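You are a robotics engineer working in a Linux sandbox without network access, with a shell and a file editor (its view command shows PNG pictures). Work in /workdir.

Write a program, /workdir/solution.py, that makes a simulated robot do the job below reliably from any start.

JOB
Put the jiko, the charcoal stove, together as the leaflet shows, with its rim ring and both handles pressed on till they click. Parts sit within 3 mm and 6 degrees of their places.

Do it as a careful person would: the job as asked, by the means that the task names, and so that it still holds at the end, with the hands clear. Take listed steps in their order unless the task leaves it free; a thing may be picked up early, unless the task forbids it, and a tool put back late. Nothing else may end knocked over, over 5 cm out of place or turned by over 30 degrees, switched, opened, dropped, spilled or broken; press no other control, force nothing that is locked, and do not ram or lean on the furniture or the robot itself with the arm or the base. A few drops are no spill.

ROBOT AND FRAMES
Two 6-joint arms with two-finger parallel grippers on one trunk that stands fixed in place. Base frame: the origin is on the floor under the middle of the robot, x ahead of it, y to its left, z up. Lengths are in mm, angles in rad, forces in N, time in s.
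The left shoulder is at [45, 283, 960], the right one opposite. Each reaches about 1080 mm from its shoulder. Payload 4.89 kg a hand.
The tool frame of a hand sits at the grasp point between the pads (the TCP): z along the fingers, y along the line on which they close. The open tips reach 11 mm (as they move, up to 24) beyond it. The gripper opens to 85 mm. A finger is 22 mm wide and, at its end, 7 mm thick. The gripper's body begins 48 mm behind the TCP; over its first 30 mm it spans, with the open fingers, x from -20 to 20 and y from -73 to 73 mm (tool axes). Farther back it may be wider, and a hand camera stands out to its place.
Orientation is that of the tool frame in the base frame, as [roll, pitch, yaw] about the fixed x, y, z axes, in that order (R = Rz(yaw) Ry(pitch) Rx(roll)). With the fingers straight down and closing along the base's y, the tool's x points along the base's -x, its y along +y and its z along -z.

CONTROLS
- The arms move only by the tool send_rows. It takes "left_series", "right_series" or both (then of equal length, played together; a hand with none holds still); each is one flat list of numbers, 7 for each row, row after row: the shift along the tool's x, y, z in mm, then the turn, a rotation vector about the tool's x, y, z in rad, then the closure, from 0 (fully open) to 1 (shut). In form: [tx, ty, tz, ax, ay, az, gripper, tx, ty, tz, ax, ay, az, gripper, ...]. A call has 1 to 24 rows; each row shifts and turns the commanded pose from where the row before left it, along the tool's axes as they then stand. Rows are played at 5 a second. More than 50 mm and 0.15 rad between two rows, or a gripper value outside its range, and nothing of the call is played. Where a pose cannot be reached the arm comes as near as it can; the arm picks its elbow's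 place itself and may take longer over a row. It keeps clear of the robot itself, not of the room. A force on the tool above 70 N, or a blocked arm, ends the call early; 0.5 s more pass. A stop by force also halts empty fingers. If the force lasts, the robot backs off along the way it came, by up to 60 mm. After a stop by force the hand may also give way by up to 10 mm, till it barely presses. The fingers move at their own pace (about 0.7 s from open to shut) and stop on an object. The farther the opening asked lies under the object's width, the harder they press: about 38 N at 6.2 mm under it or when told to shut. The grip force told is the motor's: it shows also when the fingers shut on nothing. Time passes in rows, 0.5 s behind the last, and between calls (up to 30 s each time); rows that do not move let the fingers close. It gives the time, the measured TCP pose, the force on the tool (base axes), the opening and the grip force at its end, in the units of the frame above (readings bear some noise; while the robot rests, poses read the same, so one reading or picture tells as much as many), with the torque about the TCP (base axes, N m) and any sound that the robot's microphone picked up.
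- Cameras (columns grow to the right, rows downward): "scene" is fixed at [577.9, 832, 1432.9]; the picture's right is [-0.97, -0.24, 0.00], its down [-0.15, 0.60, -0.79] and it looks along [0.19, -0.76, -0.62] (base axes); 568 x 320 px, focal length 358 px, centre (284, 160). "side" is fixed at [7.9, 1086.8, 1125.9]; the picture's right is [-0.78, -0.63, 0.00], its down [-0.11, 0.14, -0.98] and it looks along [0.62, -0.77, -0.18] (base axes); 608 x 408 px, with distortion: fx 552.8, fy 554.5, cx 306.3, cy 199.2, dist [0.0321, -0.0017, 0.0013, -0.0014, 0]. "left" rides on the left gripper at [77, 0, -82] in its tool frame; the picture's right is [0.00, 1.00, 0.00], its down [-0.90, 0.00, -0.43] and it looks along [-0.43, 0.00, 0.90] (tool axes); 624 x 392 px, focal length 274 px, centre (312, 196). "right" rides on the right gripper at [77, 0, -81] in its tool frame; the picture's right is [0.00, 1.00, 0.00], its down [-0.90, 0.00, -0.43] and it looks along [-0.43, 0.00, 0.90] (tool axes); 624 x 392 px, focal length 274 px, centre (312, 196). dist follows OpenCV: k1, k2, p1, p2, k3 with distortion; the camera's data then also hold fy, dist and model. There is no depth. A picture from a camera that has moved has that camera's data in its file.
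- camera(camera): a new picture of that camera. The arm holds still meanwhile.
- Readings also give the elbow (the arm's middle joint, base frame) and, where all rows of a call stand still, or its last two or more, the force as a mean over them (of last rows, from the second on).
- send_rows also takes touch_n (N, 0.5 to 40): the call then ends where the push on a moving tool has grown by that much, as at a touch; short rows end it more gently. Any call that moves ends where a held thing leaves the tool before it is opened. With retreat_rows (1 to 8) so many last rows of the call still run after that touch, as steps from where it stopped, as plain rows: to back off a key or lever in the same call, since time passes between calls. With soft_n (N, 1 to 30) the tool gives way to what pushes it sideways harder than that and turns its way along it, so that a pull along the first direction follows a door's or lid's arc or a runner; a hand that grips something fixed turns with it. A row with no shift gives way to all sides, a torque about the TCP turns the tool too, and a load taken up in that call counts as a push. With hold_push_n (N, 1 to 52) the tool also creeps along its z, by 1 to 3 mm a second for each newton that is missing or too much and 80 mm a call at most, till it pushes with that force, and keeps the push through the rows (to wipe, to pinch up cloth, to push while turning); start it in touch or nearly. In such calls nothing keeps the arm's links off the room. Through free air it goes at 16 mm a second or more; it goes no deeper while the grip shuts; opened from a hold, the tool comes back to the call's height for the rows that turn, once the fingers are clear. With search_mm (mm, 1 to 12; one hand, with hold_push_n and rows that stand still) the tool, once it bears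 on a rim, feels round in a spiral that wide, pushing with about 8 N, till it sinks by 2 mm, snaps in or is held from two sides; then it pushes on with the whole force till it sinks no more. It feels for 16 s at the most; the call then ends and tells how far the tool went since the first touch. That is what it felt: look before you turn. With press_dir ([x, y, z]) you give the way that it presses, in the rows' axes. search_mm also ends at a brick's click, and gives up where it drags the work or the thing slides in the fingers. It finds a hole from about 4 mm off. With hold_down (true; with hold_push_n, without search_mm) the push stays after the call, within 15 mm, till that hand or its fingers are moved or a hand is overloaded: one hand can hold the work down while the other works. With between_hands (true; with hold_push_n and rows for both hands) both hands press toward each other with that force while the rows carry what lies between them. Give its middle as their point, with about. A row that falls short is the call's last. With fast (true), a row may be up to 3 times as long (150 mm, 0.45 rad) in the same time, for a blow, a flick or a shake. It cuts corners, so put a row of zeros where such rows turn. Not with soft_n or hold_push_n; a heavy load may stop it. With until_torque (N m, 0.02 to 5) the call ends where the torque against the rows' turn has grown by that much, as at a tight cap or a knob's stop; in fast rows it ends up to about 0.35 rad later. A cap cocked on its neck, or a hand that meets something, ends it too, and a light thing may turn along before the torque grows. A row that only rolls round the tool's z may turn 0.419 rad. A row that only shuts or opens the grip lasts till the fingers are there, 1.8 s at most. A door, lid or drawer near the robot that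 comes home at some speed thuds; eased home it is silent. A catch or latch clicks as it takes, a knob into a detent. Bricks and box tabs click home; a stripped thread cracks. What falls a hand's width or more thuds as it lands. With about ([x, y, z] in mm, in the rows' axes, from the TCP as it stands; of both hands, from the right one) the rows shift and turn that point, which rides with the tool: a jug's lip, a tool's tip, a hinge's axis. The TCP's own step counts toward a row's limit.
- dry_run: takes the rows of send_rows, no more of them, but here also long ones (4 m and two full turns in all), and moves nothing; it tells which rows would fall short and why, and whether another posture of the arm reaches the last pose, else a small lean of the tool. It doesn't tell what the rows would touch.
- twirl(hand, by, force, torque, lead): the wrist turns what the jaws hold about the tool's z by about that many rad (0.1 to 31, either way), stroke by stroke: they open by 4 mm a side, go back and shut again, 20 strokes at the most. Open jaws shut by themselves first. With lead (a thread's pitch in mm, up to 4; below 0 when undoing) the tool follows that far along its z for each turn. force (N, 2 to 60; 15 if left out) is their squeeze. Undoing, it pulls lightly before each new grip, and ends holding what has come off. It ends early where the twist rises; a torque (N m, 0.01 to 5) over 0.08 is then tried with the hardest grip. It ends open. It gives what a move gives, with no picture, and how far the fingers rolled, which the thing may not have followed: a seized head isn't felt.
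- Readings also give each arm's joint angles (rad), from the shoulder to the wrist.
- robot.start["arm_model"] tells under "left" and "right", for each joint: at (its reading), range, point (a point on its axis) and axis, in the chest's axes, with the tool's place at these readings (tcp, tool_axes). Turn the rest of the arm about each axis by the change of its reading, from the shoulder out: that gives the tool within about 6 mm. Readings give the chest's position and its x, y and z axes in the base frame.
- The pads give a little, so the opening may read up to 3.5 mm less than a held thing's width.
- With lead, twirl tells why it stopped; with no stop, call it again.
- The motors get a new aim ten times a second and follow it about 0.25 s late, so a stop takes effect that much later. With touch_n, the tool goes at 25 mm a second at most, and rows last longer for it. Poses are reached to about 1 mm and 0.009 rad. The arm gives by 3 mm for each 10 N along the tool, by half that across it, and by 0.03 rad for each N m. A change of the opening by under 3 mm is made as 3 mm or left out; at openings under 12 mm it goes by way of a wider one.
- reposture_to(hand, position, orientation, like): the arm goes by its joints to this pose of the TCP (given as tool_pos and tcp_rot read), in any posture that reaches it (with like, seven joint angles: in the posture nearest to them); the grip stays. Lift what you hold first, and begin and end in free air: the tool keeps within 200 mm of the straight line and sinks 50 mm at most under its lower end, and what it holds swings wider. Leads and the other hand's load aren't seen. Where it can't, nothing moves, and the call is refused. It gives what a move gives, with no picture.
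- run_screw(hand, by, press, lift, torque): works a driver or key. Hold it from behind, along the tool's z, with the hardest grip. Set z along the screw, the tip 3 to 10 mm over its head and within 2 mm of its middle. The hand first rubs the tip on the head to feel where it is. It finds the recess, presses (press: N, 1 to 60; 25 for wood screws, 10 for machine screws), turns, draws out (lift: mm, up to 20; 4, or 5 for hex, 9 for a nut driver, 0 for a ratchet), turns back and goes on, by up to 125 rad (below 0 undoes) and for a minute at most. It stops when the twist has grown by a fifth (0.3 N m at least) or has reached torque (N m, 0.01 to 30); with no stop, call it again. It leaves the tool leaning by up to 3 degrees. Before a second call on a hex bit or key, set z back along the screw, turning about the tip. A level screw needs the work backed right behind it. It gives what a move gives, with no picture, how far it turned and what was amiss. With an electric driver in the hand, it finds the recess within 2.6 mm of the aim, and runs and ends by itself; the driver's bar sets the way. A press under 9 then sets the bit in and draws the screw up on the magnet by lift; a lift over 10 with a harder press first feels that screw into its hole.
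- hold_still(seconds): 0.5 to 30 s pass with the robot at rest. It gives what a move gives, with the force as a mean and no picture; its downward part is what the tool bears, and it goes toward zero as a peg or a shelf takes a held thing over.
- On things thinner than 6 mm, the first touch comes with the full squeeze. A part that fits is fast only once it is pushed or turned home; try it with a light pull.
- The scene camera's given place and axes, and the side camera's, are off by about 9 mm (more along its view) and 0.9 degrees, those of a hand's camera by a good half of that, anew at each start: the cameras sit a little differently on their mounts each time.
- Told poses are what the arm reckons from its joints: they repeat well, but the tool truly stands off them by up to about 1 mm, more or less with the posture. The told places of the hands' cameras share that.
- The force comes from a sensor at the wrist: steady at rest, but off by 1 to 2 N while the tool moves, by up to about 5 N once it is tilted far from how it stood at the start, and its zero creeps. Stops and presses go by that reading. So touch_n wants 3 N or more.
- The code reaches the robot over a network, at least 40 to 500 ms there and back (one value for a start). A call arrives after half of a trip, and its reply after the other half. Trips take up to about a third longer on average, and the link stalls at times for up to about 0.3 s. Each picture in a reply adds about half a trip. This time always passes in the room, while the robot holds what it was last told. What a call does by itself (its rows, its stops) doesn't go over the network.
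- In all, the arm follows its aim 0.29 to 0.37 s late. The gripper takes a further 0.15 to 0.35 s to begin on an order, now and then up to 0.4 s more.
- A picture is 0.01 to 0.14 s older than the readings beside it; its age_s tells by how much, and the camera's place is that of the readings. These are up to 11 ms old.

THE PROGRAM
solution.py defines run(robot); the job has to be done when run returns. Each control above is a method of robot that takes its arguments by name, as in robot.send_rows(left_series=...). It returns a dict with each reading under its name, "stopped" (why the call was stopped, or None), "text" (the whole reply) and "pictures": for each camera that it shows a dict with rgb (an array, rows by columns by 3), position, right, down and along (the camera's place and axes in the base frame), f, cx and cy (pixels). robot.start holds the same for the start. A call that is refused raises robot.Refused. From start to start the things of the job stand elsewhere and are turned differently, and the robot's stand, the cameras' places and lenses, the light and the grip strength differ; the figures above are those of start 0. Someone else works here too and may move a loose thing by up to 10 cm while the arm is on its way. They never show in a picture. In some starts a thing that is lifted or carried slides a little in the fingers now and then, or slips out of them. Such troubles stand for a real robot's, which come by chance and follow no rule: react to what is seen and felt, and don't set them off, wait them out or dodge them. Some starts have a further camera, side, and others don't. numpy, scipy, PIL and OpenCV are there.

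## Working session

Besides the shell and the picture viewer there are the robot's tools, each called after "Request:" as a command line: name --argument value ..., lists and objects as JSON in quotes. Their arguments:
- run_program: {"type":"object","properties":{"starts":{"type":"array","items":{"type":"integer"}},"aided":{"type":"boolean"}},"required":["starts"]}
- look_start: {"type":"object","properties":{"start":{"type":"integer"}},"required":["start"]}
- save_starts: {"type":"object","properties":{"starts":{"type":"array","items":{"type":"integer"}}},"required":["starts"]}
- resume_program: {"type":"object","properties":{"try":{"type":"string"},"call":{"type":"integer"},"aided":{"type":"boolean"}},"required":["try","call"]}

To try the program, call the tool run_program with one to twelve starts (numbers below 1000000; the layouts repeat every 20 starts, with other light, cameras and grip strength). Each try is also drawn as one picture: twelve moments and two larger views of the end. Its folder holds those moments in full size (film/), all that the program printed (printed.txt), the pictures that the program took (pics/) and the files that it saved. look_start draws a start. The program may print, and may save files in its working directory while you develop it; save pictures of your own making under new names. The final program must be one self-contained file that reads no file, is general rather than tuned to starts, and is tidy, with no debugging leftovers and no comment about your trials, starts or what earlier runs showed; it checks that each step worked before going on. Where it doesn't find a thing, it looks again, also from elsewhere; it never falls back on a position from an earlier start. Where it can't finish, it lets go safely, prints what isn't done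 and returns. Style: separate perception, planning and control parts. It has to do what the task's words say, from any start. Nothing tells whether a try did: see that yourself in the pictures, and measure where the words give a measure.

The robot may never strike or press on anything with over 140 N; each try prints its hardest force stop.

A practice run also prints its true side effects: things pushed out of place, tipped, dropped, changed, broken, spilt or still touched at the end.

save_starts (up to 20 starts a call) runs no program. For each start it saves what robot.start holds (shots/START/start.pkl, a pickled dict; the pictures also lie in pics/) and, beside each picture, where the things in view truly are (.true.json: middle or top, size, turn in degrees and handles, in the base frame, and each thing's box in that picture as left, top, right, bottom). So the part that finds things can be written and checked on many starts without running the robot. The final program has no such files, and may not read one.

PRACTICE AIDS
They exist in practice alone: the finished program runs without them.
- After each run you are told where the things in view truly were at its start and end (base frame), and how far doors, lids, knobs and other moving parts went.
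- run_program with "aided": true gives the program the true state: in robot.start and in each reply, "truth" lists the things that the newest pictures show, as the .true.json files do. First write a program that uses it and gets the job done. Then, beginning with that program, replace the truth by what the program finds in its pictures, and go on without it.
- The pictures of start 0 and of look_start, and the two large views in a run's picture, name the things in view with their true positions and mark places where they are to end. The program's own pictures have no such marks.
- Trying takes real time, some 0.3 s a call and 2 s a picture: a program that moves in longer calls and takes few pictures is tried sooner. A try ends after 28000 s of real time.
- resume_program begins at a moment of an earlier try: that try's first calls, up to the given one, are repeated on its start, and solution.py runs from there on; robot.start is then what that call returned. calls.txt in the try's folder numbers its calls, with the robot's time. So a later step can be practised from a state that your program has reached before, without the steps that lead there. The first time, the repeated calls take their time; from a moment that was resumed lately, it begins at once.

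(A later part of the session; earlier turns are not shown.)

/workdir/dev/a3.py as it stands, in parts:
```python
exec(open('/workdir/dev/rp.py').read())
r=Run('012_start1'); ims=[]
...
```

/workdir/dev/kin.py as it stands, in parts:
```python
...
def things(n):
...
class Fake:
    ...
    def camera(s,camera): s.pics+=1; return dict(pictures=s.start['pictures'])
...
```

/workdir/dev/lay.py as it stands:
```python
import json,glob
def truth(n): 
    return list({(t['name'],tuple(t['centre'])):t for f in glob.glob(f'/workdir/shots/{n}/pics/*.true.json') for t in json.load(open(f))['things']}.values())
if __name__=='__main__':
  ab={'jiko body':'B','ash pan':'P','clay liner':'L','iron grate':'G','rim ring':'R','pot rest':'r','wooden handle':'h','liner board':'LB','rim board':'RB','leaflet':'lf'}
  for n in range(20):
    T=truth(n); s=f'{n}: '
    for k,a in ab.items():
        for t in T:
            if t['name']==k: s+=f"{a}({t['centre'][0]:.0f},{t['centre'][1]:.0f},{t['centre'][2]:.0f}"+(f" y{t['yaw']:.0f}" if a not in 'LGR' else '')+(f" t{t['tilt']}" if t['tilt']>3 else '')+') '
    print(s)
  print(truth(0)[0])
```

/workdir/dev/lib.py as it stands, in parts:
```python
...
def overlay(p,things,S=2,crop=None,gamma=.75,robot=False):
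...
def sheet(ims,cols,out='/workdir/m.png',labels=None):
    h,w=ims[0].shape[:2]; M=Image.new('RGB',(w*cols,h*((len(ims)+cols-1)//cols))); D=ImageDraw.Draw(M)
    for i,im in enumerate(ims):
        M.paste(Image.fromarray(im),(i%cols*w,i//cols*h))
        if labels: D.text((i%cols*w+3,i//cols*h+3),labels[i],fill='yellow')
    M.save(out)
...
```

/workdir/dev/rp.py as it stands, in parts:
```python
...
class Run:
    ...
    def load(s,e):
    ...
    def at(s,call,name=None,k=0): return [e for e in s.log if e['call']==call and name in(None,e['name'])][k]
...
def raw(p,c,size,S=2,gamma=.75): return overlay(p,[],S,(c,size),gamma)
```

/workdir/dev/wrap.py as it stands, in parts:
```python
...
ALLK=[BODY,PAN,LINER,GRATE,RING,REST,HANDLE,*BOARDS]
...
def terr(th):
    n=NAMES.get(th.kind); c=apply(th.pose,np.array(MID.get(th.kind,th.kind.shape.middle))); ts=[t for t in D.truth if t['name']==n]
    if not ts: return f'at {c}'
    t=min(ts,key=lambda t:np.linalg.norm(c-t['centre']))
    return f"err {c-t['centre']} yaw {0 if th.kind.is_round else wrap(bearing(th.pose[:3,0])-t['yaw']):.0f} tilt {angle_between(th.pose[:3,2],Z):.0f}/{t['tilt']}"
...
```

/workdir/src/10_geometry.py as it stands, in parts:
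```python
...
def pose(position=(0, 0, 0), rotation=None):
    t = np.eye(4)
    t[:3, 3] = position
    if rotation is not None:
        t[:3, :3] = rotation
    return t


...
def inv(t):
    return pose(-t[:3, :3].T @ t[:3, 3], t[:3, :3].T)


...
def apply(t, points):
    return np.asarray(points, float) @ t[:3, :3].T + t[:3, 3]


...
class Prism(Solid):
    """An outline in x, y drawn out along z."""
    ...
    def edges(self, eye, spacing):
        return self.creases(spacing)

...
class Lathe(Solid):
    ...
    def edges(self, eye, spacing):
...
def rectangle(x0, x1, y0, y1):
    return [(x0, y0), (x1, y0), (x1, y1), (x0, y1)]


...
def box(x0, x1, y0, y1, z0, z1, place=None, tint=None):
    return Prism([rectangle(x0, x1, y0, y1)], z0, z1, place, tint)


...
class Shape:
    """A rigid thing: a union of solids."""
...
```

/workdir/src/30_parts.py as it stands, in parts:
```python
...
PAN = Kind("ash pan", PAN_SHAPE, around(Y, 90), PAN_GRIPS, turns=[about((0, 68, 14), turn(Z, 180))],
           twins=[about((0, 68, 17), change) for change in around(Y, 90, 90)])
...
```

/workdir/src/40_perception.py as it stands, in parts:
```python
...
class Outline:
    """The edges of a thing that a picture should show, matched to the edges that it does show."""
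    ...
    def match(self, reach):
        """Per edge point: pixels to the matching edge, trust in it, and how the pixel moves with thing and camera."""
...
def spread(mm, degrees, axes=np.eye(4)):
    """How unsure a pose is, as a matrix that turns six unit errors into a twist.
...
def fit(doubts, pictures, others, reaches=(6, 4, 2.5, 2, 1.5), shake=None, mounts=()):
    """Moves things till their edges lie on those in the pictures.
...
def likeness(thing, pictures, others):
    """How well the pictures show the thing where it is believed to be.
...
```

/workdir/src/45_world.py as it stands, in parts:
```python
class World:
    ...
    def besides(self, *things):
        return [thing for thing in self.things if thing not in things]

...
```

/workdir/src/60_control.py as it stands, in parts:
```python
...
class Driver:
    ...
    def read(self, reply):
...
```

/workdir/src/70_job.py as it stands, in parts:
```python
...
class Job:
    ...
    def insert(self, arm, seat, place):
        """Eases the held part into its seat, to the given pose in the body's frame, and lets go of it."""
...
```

View /workdir/m.png

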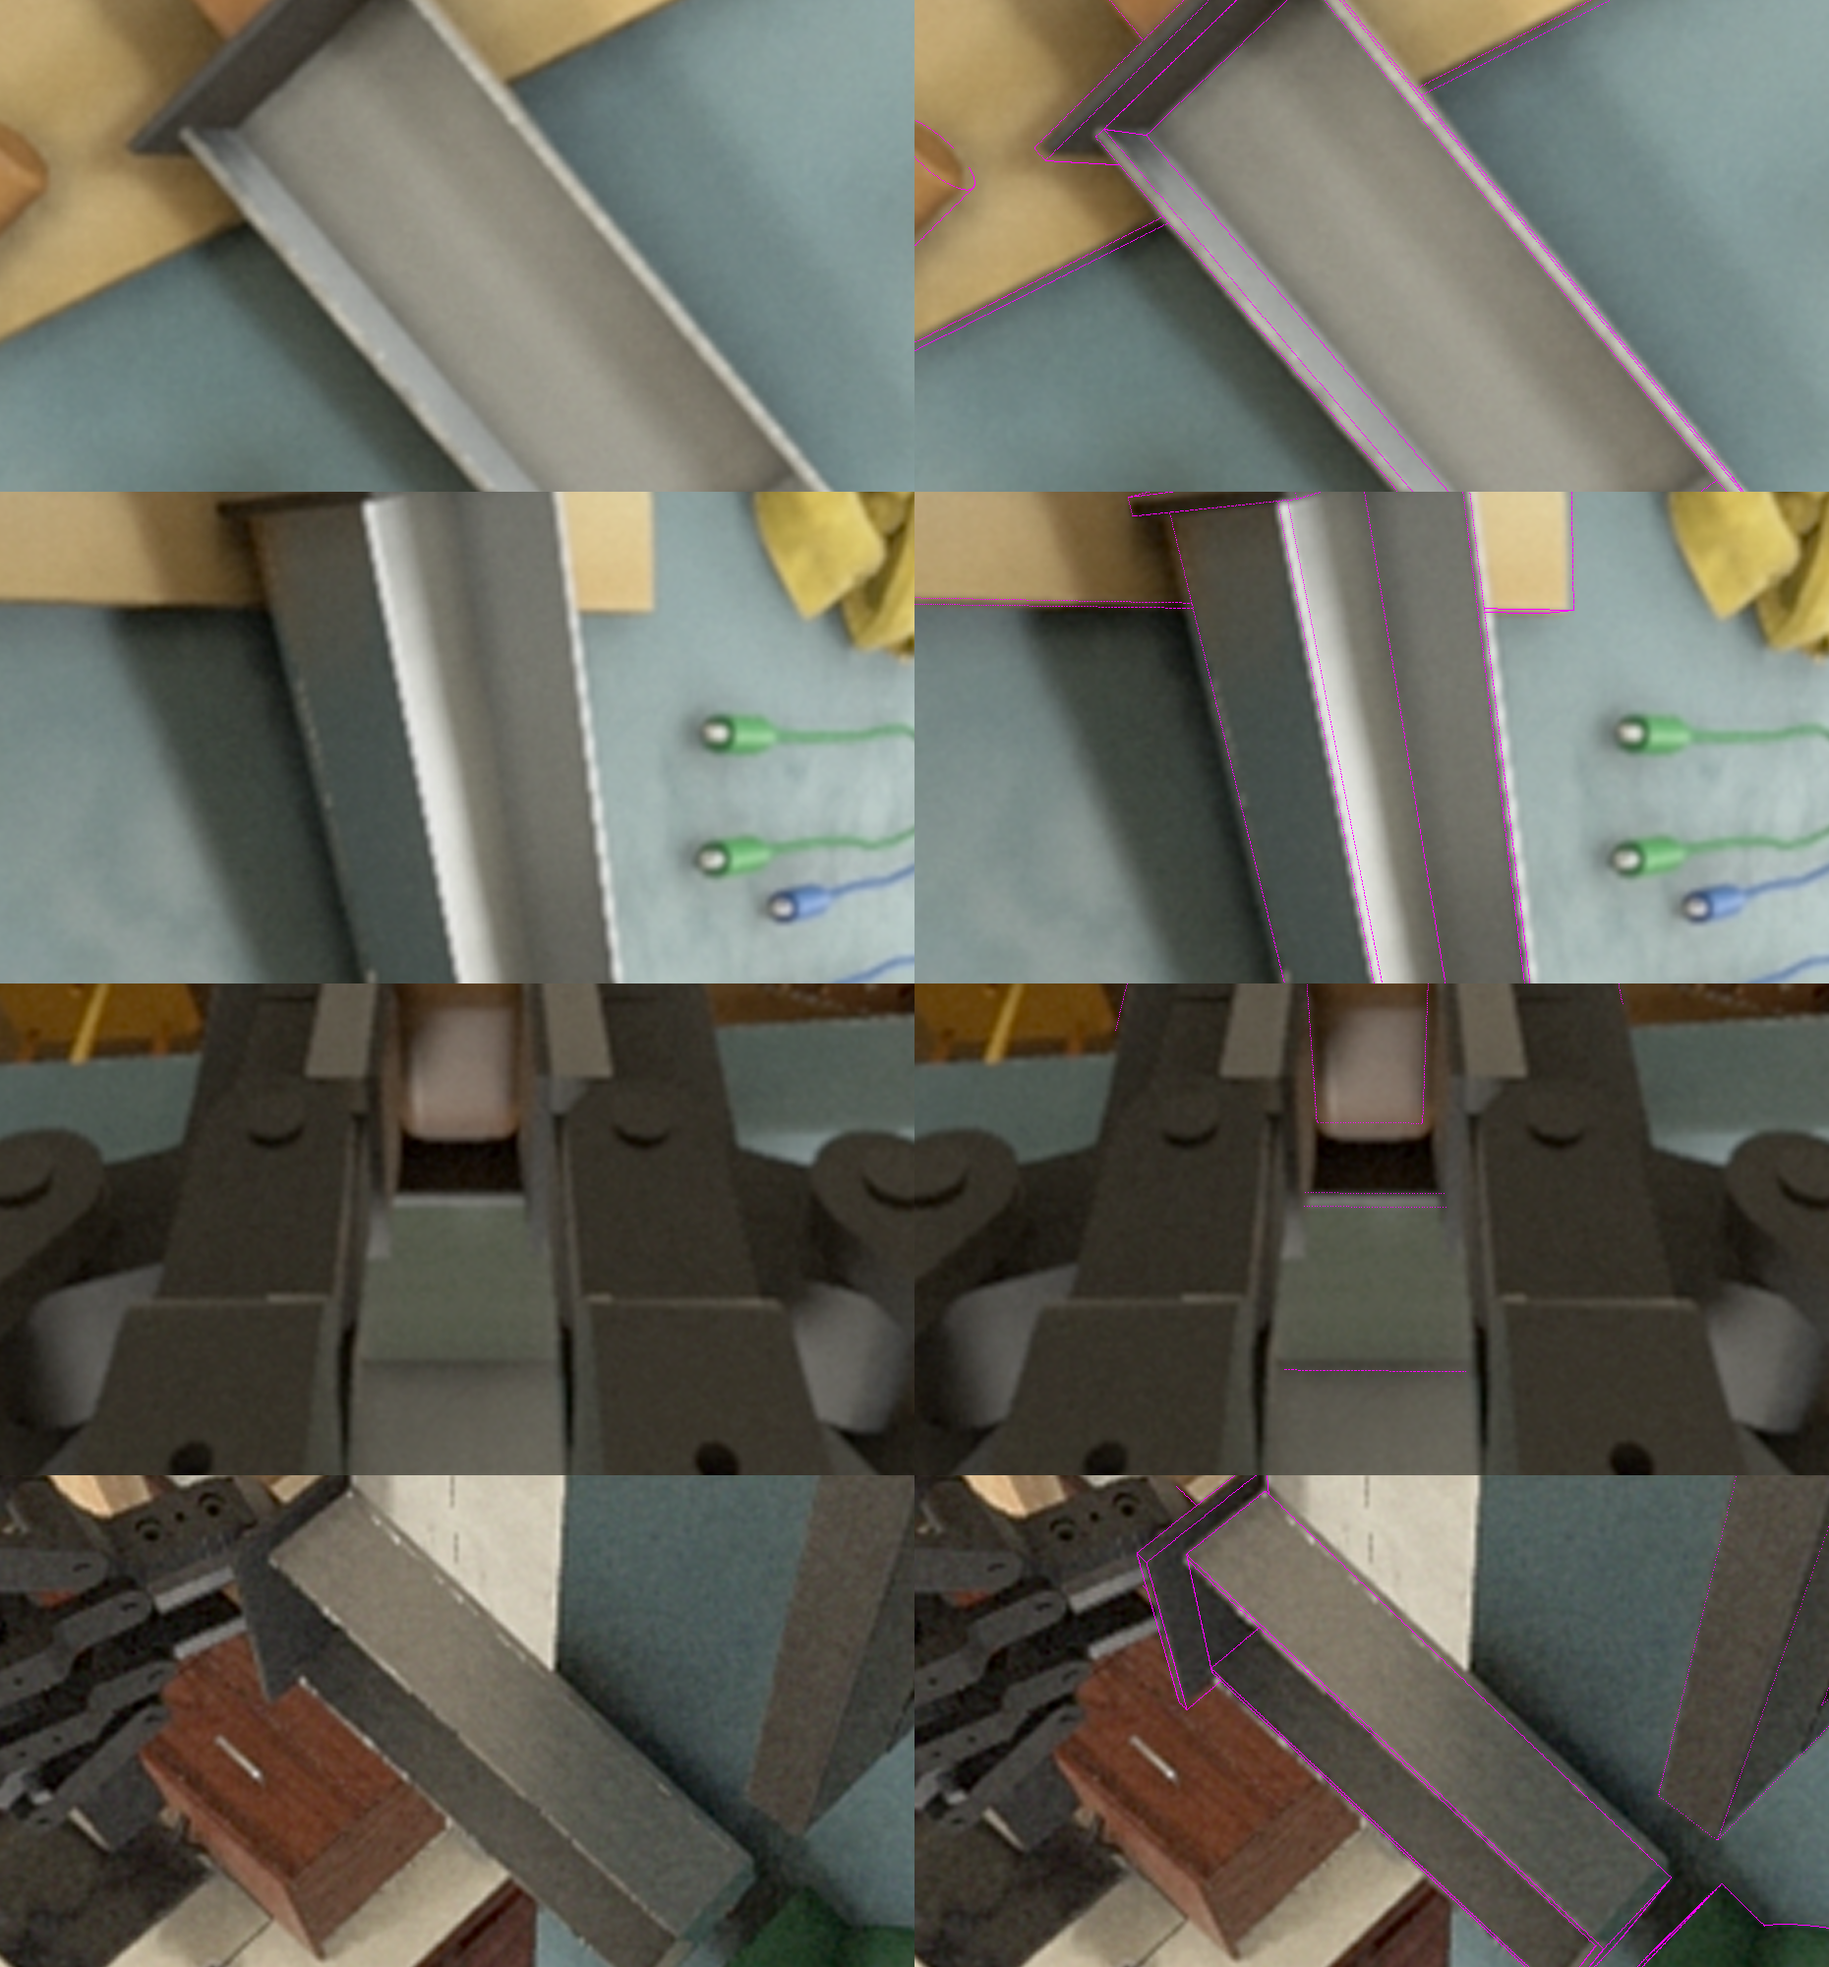

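View /workdir/m1.png

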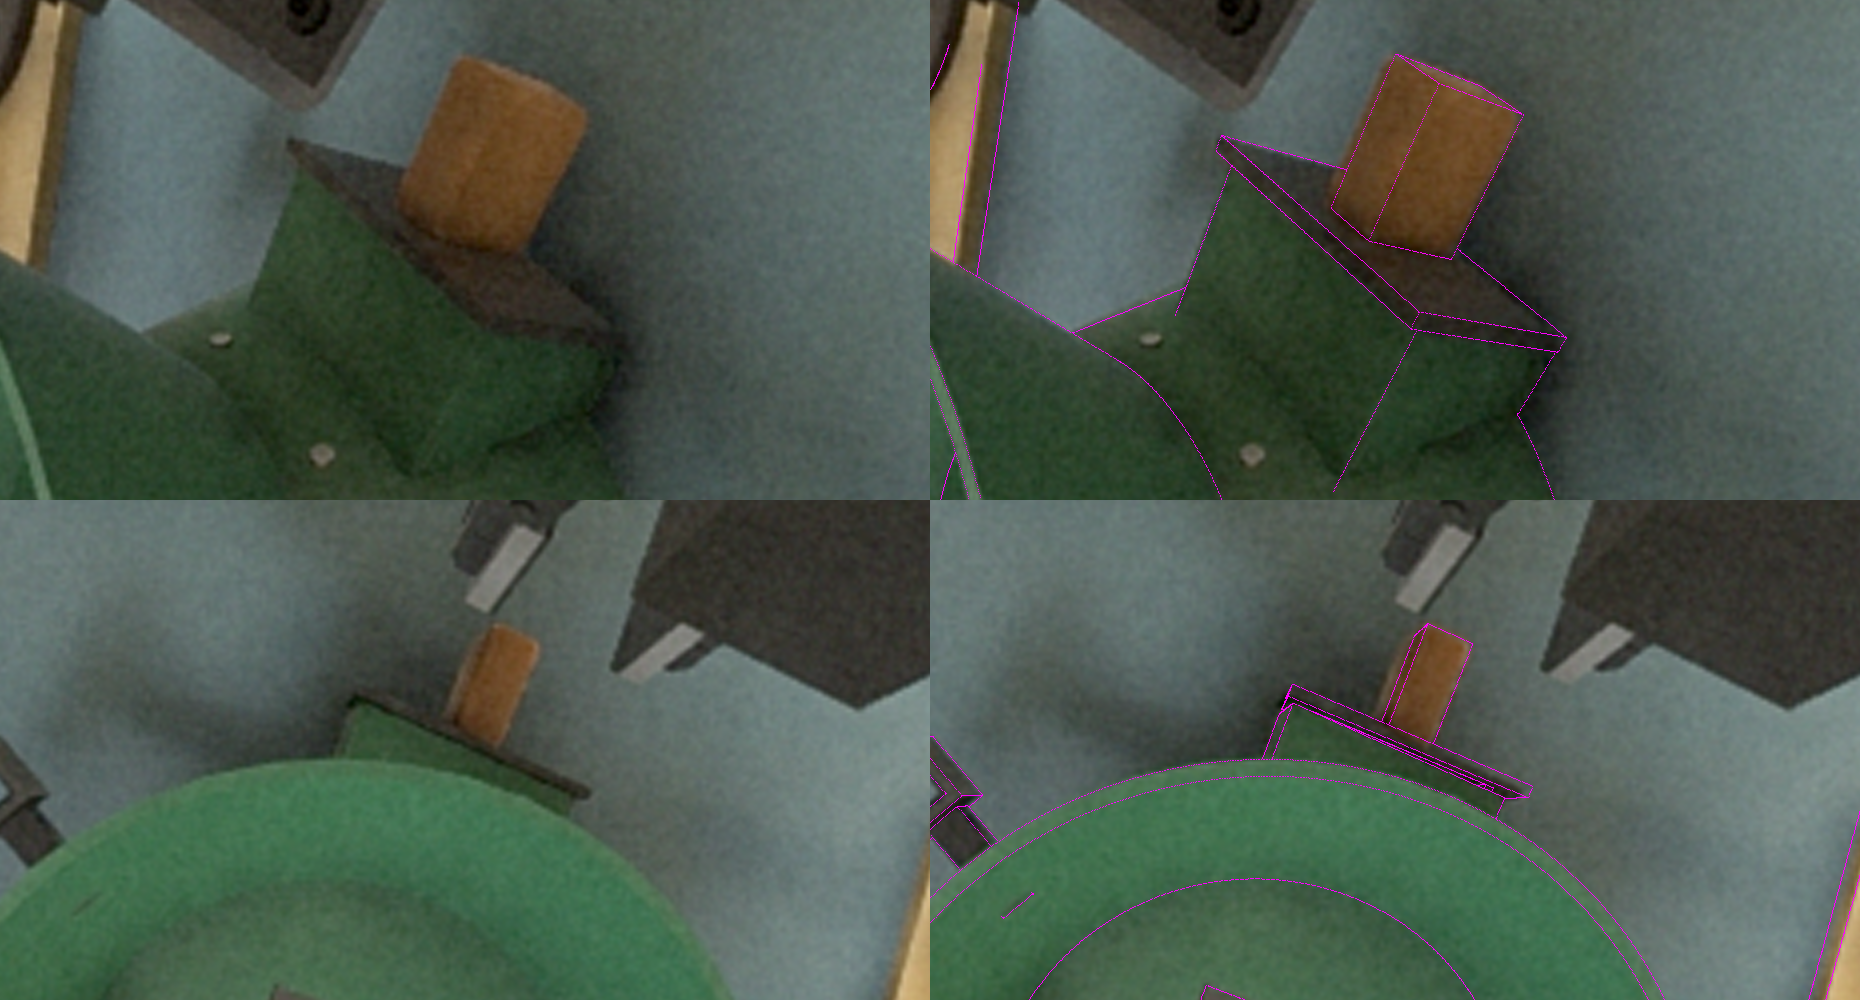

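```bash
cd /workdir; python - <<'E'
import sys; sys.path.insert(0,'dev')
from lay import truth
import collections
S=collections.defaultdict(collections.Counter)
for n in range(20):
    for t in truth(n): S[t['name']][tuple(t['size'])]+=1
for k,v in S.items(): print(k,dict(v))
E
cat > dev/gf.py <<'E'
# geometry fit: shape parameters against logged pictures
exec(open('/workdir/dev/rp.py').read())
def cases(kind,runs,names=('locate','refine'),limit=40):
    out=[]
    for run in runs:
        r=Run(run)
        for e in r.log:
            if e['name'] not in names: continue
            ts=[e['args'][0]] if e['name']!='refine' else e['args'][0]
            ks=[t[1] for t in ts if ALLK[e['state']['things'][t[1]][0]] is kind]
            if ks: out.append((r,e,ks[0]))
    step=max(1,len(out)/limit); res=[]
    for i in np.arange(0,len(out),step):
        r,e,k=out[int(i)]; w,a,ps=r.load(e); th=w.things[k]; getattr(w,e['name'])(*a)
        if likeness(th,ps,w.things)[0]>.55 and (kind is not PAN or th.pose[2,2]>0): res.append((w,th,ps)); print(r.dir[-12:],e['call'],e['name'],terr(th))
    return res
def geofit(kind,make,P,C,its=4,sd=1.0,reach=2):
    names=list(P); x=np.array([P[n] for n in names],float); x0=x.copy()
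    for it in range(its):
        kind.shape=make(**dict(zip(names,x))); alts=[make(**dict(zip(names,x+.05*e))) for e in np.eye(len(x))]
        H=np.eye(len(x))/sd**2; g=-(x-x0)/sd**2; tot=[]
        for w,th,ps in C:
            others=w.besides(th); fit({th:spread(2,2)},ps,others,(2.5,2,1.5),dict.fromkeys(ps,spread(.7,.1)))
            A=[];B=[];W=[];R=[]
            for j,p in enumerate(ps):
                o=Outline(p,th,others)
                if len(o.points)<4: continue
                off,tr,bt,bc=o.match(reach); eye=apply(inv(th.pose),p.camera[:3,3]); sp=int(np.clip(np.linalg.norm(eye-kind.shape.middle)*4/p.focal,2,7))
                base=kind.shape.edges(eye,sp)[0]; from scipy.spatial import cKDTree
                idx=cKDTree(base).query(o.points)[1]; J=[]
                for s in alts:
                    q=s.edges(eye,sp)[0]; d=(q[idx] if len(q)==len(base) else o.points)-o.points; d[np.linalg.norm(d,axis=1)>.3]=0
                    J.append((bt[:,:3]*d).sum(1)/.05)
                cam=np.zeros((len(off),6*len(ps))); cam[:,6*j:6*j+6]=bc
                A.append(np.array(J).T); B.append(np.hstack([bt,cam])); R.append(off); W.append(tr/(1+(off/1.)**2)**2*np.where(o.is_crease,.5,1))
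            A,B,W,R=map(np.concatenate,(A,B,W,R)); prior=np.r_[[1/9]*3+[300]*3,([2]*3+[3e5]*3)*len(ps)]
            M=np.linalg.inv(B.T@(B*W[:,None])+np.diag(prior)); AW=A.T*W; K=AW@B@M
            H+=AW@A-K@(B.T*W)@A; g+=AW@R-K@((B.T*W)@R); tot.append(likeness(th,ps,others))
        x=x+np.linalg.solve(H,g); print(it,np.mean(tot,0).round(3).tolist(),' '.join(f'{n}={v:.1f}' for n,v in zip(names,x)))
    print('sd',' '.join(f'{n}={v:.2f}' for n,v in zip(names,np.sqrt(np.diag(np.linalg.inv(H))))))
E
cat > dev/gf_pan.py <<'E'
exec(open('/workdir/dev/gf.py').read())
def pan(w,wi,L,Li,z0,z1,zf,pw,pt,kw,kl,k0,k1):
    return Shape(Prism([rectangle(-w,w,0,L),rectangle(-wi,wi,0.01,Li)],z0,z1,tint="mirror"),box(-wi,wi,0,Li,z0,zf,tint="steel"),box(-pw,pw,-pt,0,0,38,tint="black"),box(-kw,kw,-kl,-pt,k0,k1,tint="wood"))
C=cases(PAN,['012_start0','012_start1','012_start13'])
geofit(PAN,pan,dict(w=25.8,wi=23.6,L=134,Li=132,z0=1,z1=27,zf=3,pw=33,pt=3,kw=7,kl=30,k0=7.5,k1=29.5),C,6,2.,2.5)
E
python dev/gf_pan.py
```

```text
jiko body {(267.0, 223.0, 118.0): 20}
ash pan {(66.0, 167.0, 38.0): 20}
clay liner {(175.0, 175.0, 75.0): 20}
iron grate {(106.0, 106.0, 30.0): 20}
pot rest {(60.0, 8.0, 65.0): 60}
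rim ring {(195.0, 195.0, 28.0): 20}
wooden handle {(20.0, 80.0, 62.0): 40}
rim board {(270.0, 320.0, 33.0): 15}
liner board {(280.0, 320.0, 33.0): 19}
s/012_start0 48 locate err [-1.6 -0.3  0.4] yaw -0 tilt 2/0
s/012_start0 51 refine err [-1.9  0.2  0.2] yaw -1 tilt 1/0
s/012_start1 132 locate err [-1.   1.2  0.2] yaw 0 tilt 5/5
s/012_start1 135 refine err [-0.1  1.8  0. ] yaw -0 tilt 4/5
s/012_start1 148 refine err [-0.5 -0.5  0. ] yaw -1 tilt 0/1
s/012_start1 154 refine err [-0.5 -0.4  0.6] yaw 0 tilt 1/1
s/012_start1 165 refine err [-1.7  0.4 -0.1] yaw 0 tilt 1/1
s/012_start1 175 refine err [-0.7 -0.6  0.4] yaw -0 tilt 0/1
s/012_start1 184 refine err [-0.1 -0.8 -0.2] yaw -0 tilt 1/0
s/012_start1 190 refine err [-0.9 -0.2 -0.2] yaw 0 tilt 0/1
s/012_start1 201 refine err [-0.5  1.2  0.9] yaw 2 tilt 2/0
s/012_start1 214 refine err [-1.3  3.4  0.6] yaw 1 tilt 3/0
s/012_start1 218 locate err [-0.8  2.6 -0.1] yaw 1 tilt 2/0
s/012_start1 222 refine err [0.  1.3 0.6] yaw 1 tilt 2/0
/012_start13 48 locate err [-0.1 -0.3  0.1] yaw 0 tilt 2/0
/012_start13 51 refine err [ 0.6 -0.1  1.1] yaw 0 tilt 1/0
/012_start13 65 refine err [-0.9 -0.1  1.9] yaw 0 tilt 1/1
/012_start13 68 refine err [-0.3 -0.2  1.3] yaw -0 tilt 0/0
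/012_start13 77 refine err [-0.4 -0.4  2. ] yaw -0 tilt 0/0
/012_start13 85 refine err [-0.3  0.4  2. ] yaw -0 tilt 0/1
/012_start13 92 refine err [-0.1 -0.8  1.2] yaw -0 tilt 0/0
/012_start13 97 refine err [-0.2  0.1  1.3] yaw -0 tilt 0/0
/012_start13 106 refine err [-1.5  0.3  1.8] yaw -0 tilt 0/0
/012_start13 129 refine err [-1.3 -1.7 -1.9] yaw -1 tilt 2/0
/012_start13 133 locate err [-0.8 -1.  -1.6] yaw -1 tilt 3/0
/012_start13 138 refine err [ 0.1 -0.2 -1.4] yaw -0 tilt 1/0
/012_start13 175 refine err [ 0.1 -0.2  7.3] yaw -0 tilt 2/11
/012_start13 181 refine err [-0.2 -0.6  0.4] yaw -1 tilt 2/3
/012_start13 191 refine err [-1.  -1.3  1.5] yaw -1 tilt 3/0
/012_start13 203 refine err [-1.4 -0.9 -0.6] yaw -0 tilt 2/0
/012_start13 207 locate err [-1.  -0.  -0.3] yaw 0 tilt 2/0
/012_start13 209 refine err [-0.5 -0.2  0.5] yaw 0 tilt 2/0
0 [0.732, 113.155] w=25.8 wi=23.7 L=134.2 Li=132.4 z0=1.2 z1=27.3 zf=2.8 pw=32.8 pt=2.8 kw=6.9 kl=30.0 k0=7.7 k1=29.8
1 [0.752, 124.875] w=25.9 wi=23.8 L=134.2 Li=132.8 z0=1.3 z1=27.5 zf=2.6 pw=32.7 pt=2.6 kw=6.9 kl=30.1 k0=7.8 k1=30.1
2 [0.767, 131.69] w=25.9 wi=23.9 L=134.2 Li=133.3 z0=1.4 z1=27.7 zf=2.3 pw=32.6 pt=2.5 kw=6.9 kl=30.1 k0=7.9 k1=30.4
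3 [0.785, 139.033] w=26.0 wi=24.0 L=134.1 Li=133.7 z0=1.5 z1=27.8 zf=2.0 pw=32.6 pt=2.4 kw=6.8 kl=30.1 k0=8.0 k1=30.5
4 [0.796, 167.935] w=26.0 wi=24.1 L=134.1 Li=133.9 z0=1.5 z1=27.9 zf=1.7 pw=32.6 pt=2.4 kw=6.8 kl=30.1 k0=8.0 k1=30.6
5 [0.795, 186.665] w=26.0 wi=24.1 L=134.1 Li=134.1 z0=1.4 z1=27.8 zf=1.5 pw=32.6 pt=2.3 kw=6.8 kl=30.1 k0=8.0 k1=30.6
sd w=0.03 wi=0.03 L=0.12 Li=0.13 z0=0.09 z1=0.09 zf=0.15 pw=0.05 pt=0.04 kw=0.03 kl=0.07 k0=0.13 k1=0.09
```

```bash
cd /workdir; sed -n 14,75p runs/012_start13/printed.txt | cut -c1-200 | grep -v "see body"; cat > dev/a4.py <<'E'
exec(open('/workdir/dev/rp.py').read())
ims=[]
for run,call,name,js in(('012_start1',132,'locate',(0,1)),('012_start13',48,'locate',(0,1)),('012_start1',154,'refine',(1,)),('012_start13',68,'refine',(1,))):
    r=Run(run); e=r.at(call,name); w,a,ps=r.load(e); getattr(w,name)(*a); pan=[t for t in w.things if t.kind is PAN][0]; print(terr(pan))
    for j in js:
        p=ps[j]; c=apply(pan.pose,(0,136,15)); ims+=[raw(p,c,(460,460),5),overlay(p,w.things,5,(c,(460,460)))]
sheet(ims,4)
E
python dev/a4.py
```

```text
[ 26    54s cpu  14]   stand_body ========
[ 26    54s cpu  14]   close_in body w3 pt[-86.2 -15.2 107.8] l [855.9  68.7 859.9] lean 21 slack 0.60 | w3 pt[ 86.2  15.2 107.8] r [ 857.6 -116.1  859.9] lean 21 slack 0.65
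[ 31    79s cpu  14]     fine body      moved 0.4mm 0.0d err [ 0.1  0.2 -0.3] yaw -0 tilt 0/0 
[ 37    94s cpu  14]     widths [4.0, 4.0] [array([-0.4, -0.6, -1.1]), array([0.2, 0.4, 0.3])]
[ 39   100s cpu  14]   let_go l [778.9  91.1 861.3] F[-1.9 -6.   2.3] w4.0 r [808.6 -90.6 859.7] F[-5.1  1.9 -4.2] w4.0
[ 44   109s cpu  14]   fill ======== ash pan 0
[ 48   119s cpu  15]     see ash pan    185/0.81 184/0.80 moved 1.1mm 0.9d err [-0.1 -0.3  0.1] yaw 0 tilt 2/0
[ 48   119s cpu  15]   close_in ash pan w13 pt[  0. -18.  19.] r [ 792.5 -526.   774.9] lean 15 slack 0.76
[ 51   126s cpu  15]     see ash pan    142/0.82 moved 1.4mm 1.4d err [ 0.5 -0.1  1.3] yaw 0 tilt 0/0
[ 51   126s cpu  15]     fine ash pan   moved 1.2mm 0.6d err [ 0.6 -0.1  1.1] yaw 0 tilt 1/0 
[ 57   140s cpu  15]     widths [14.0] [array([-0.6, -0.5, -0.3])]
[ 59   143s cpu  15]     see ash pan    78/0.70 -48/0.54 moved 1.6mm 1.2d err [-0.   0.3  1. ] yaw -0 tilt 1/0
[ 59   143s cpu  15]   insert r [664.9   0.9 776.8] lean 16 slack 0.26
[ 65   162s cpu  18]     see ash pan    200/0.78 moved 0.6mm 1.2d err [-1.1 -0.8  1.7] yaw 0 tilt 1/1
[ 65   162s cpu  18]     fine ash pan   moved 0.8mm 0.4d err [-0.9 -0.1  1.9] yaw 0 tilt 1/1 
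[ 65   162s cpu  18]     fine body      moved 2.3mm 0.1d err [ 0.9  2.1 -0.3] yaw -0 tilt 0/0 
[ 68   167s cpu  18]     see ash pan    156/0.70 120/0.63 moved 0.4mm 0.6d err [-0.6 -0.6  1.2] yaw -0 tilt 1/0
[ 68   167s cpu  18]     fine ash pan   moved 0.5mm 0.4d err [-0.3 -0.2  1.3] yaw -0 tilt 0/0 
[ 68   167s cpu  18]     fine body      moved 1.3mm 0.2d err [ 1.   1.7 -0.3] yaw -0 tilt 0/0 
[ 71   173s cpu  18]        stopped in row 4 (right hand): the force on the tool changed by as much as was asked; the  | heard None r [532.2   1.5 780. ] F[-0.3  0.5 -1.5] w14.0
[ 77   180s cpu  18]     see ash pan    151/0.71 -49/0.44 moved 0.4mm 0.7d err [-0.8 -0.6  1.8] yaw -0 tilt 1/0
[ 77   180s cpu  18]     fine ash pan   moved 0.4mm 0.5d err [-0.4 -0.4  2. ] yaw -0 tilt 0/0 
[ 77   180s cpu  18]     fine body      moved 1.5mm 0.1d err [ 1.2  1.8 -0.3] yaw -0 tilt 0/0 
[ 81   188s cpu  18]        stopped in row 4 (right hand): the force on the tool changed by as much as was asked; the  | heard None r [531.4   2.5 779.5] F[ 0.   0.2 -1.7] w14.0
[ 85   192s cpu  18]     see ash pan    156/0.68 160/0.68 moved 0.5mm 0.3d err [-0.8  0.6  2. ] yaw -0 tilt 1/1
[ 85   192s cpu  19]     fine ash pan   moved 0.5mm 0.3d err [-0.3  0.4  2. ] yaw -0 tilt 0/1 
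[ 85   192s cpu  19]     fine body      moved 1.8mm 0.1d err [ 1.6  1.8 -0.3] yaw -0 tilt 0/0 
[ 87   197s cpu  19]        stopped in row 4 (right hand): the force on the tool changed by as much as was asked; the  | heard None r [533.1   2.6 779.9] F[ 0.4  0.8 -1.8] w14.0
[ 88   199s cpu  19]   SETBACK the ash pan did not find its opening
[ 88   199s cpu  19]   fill ======== ash pan 0
[ 88   199s cpu  19]   insert r [666.6   2.1 777.5] lean 15 slack 0.26
[ 92   203s cpu  20]     see ash pan    178/0.76 moved 0.7mm 0.4d err [-0.4 -1.4  1.1] yaw -0 tilt 0/0
[ 92   203s cpu  20]     fine ash pan   moved 0.7mm 0.4d err [-0.1 -0.8  1.2] yaw -0 tilt 0/0 
[ 92   203s cpu  20]     fine body      moved 1.7mm 0.0d err [ 1.2  2.2 -0.3] yaw -0 tilt 0/0 
[ 97   211s cpu  20]     see ash pan    143/0.68 118/0.65 moved 0.5mm 0.5d err [-0.7 -0.2  1.2] yaw -0 tilt 0/0
[ 97   211s cpu  21]     fine ash pan   moved 0.6mm 0.3d err [-0.2  0.1  1.3] yaw -0 tilt 0/0 
[ 97   211s cpu  21]     fine body      moved 1.6mm 0.1d err [ 1.6  1.6 -0.3] yaw -0 tilt 0/0 
[101   219s cpu  21]        stopped in row 4 (right hand): the force on the tool changed by as much as was asked; the  | heard None r [530.8   1.9 780. ] F[-0.2  0.3 -1.4] w14.0
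[106   224s cpu  21]     see ash pan    129/0.59 126/0.58 moved 1.1mm 0.6d err [-0.7 -0.   1.8] yaw -0 tilt 1/0
[106   224s cpu  21]     fine ash pan   moved 0.8mm 0.3d err [-1.5  0.3  1.8] yaw -0 tilt 0/0 
[106   224s cpu  21]     fine body      moved 0.2mm 0.0d err [ 0.1  0.8 -0.3] yaw -0 tilt 0/0 
[110   237s cpu  21]        stopped in row 23 (right hand): the force on the tool changed by as much as was asked; the | heard None r [609.1   1.7 780.1] F[ 0.6  0.4 -1. ] w14.0
[111   240s cpu  21]        stopped in row 10 (right hand): the force on the tool changed by as much as was asked; the | heard None r [630.8   1.8 780.5] F[ 0.9  0.3 -0.9] w14.0
[111   240s cpu  21]   let_go r [630.8   1.8 780.5] F[ 0.9  0.3 -0.9] w14.0
[114   248s cpu  21]   check 
[116   248s cpu  21]     see ash pan    -51/0.07 79/0.62 moved 35.4mm 1.3d err [-0.6  0.6  1.2] yaw 1 tilt 0/0
[116   248s cpu  21]     fine ash pan   moved 1.0mm 0.7d err [-1.2 -0.   0.7] yaw 0 tilt 1/0 SEAT 35.8mm 0.9d
[116   248s cpu  21]     fine body      moved 0.2mm 0.1d err [-0.3  0.  -0.3] yaw -1 tilt 0/0 
[116   248s cpu  21]   find_body 
[129   292s cpu  32]     see ash pan    85/0.74 moved 2.1mm 2.6d err [-1.1 -0.8 -1.3] yaw -1 tilt 2/0
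err [-1.   1.2  0.2] yaw 0 tilt 5/5
err [-0.1 -0.3  0.1] yaw 0 tilt 2/0
err [-0.5 -0.4  0.6] yaw 0 tilt 1/1
err [-0.3 -0.2  1.3] yaw -0 tilt 0/0
```

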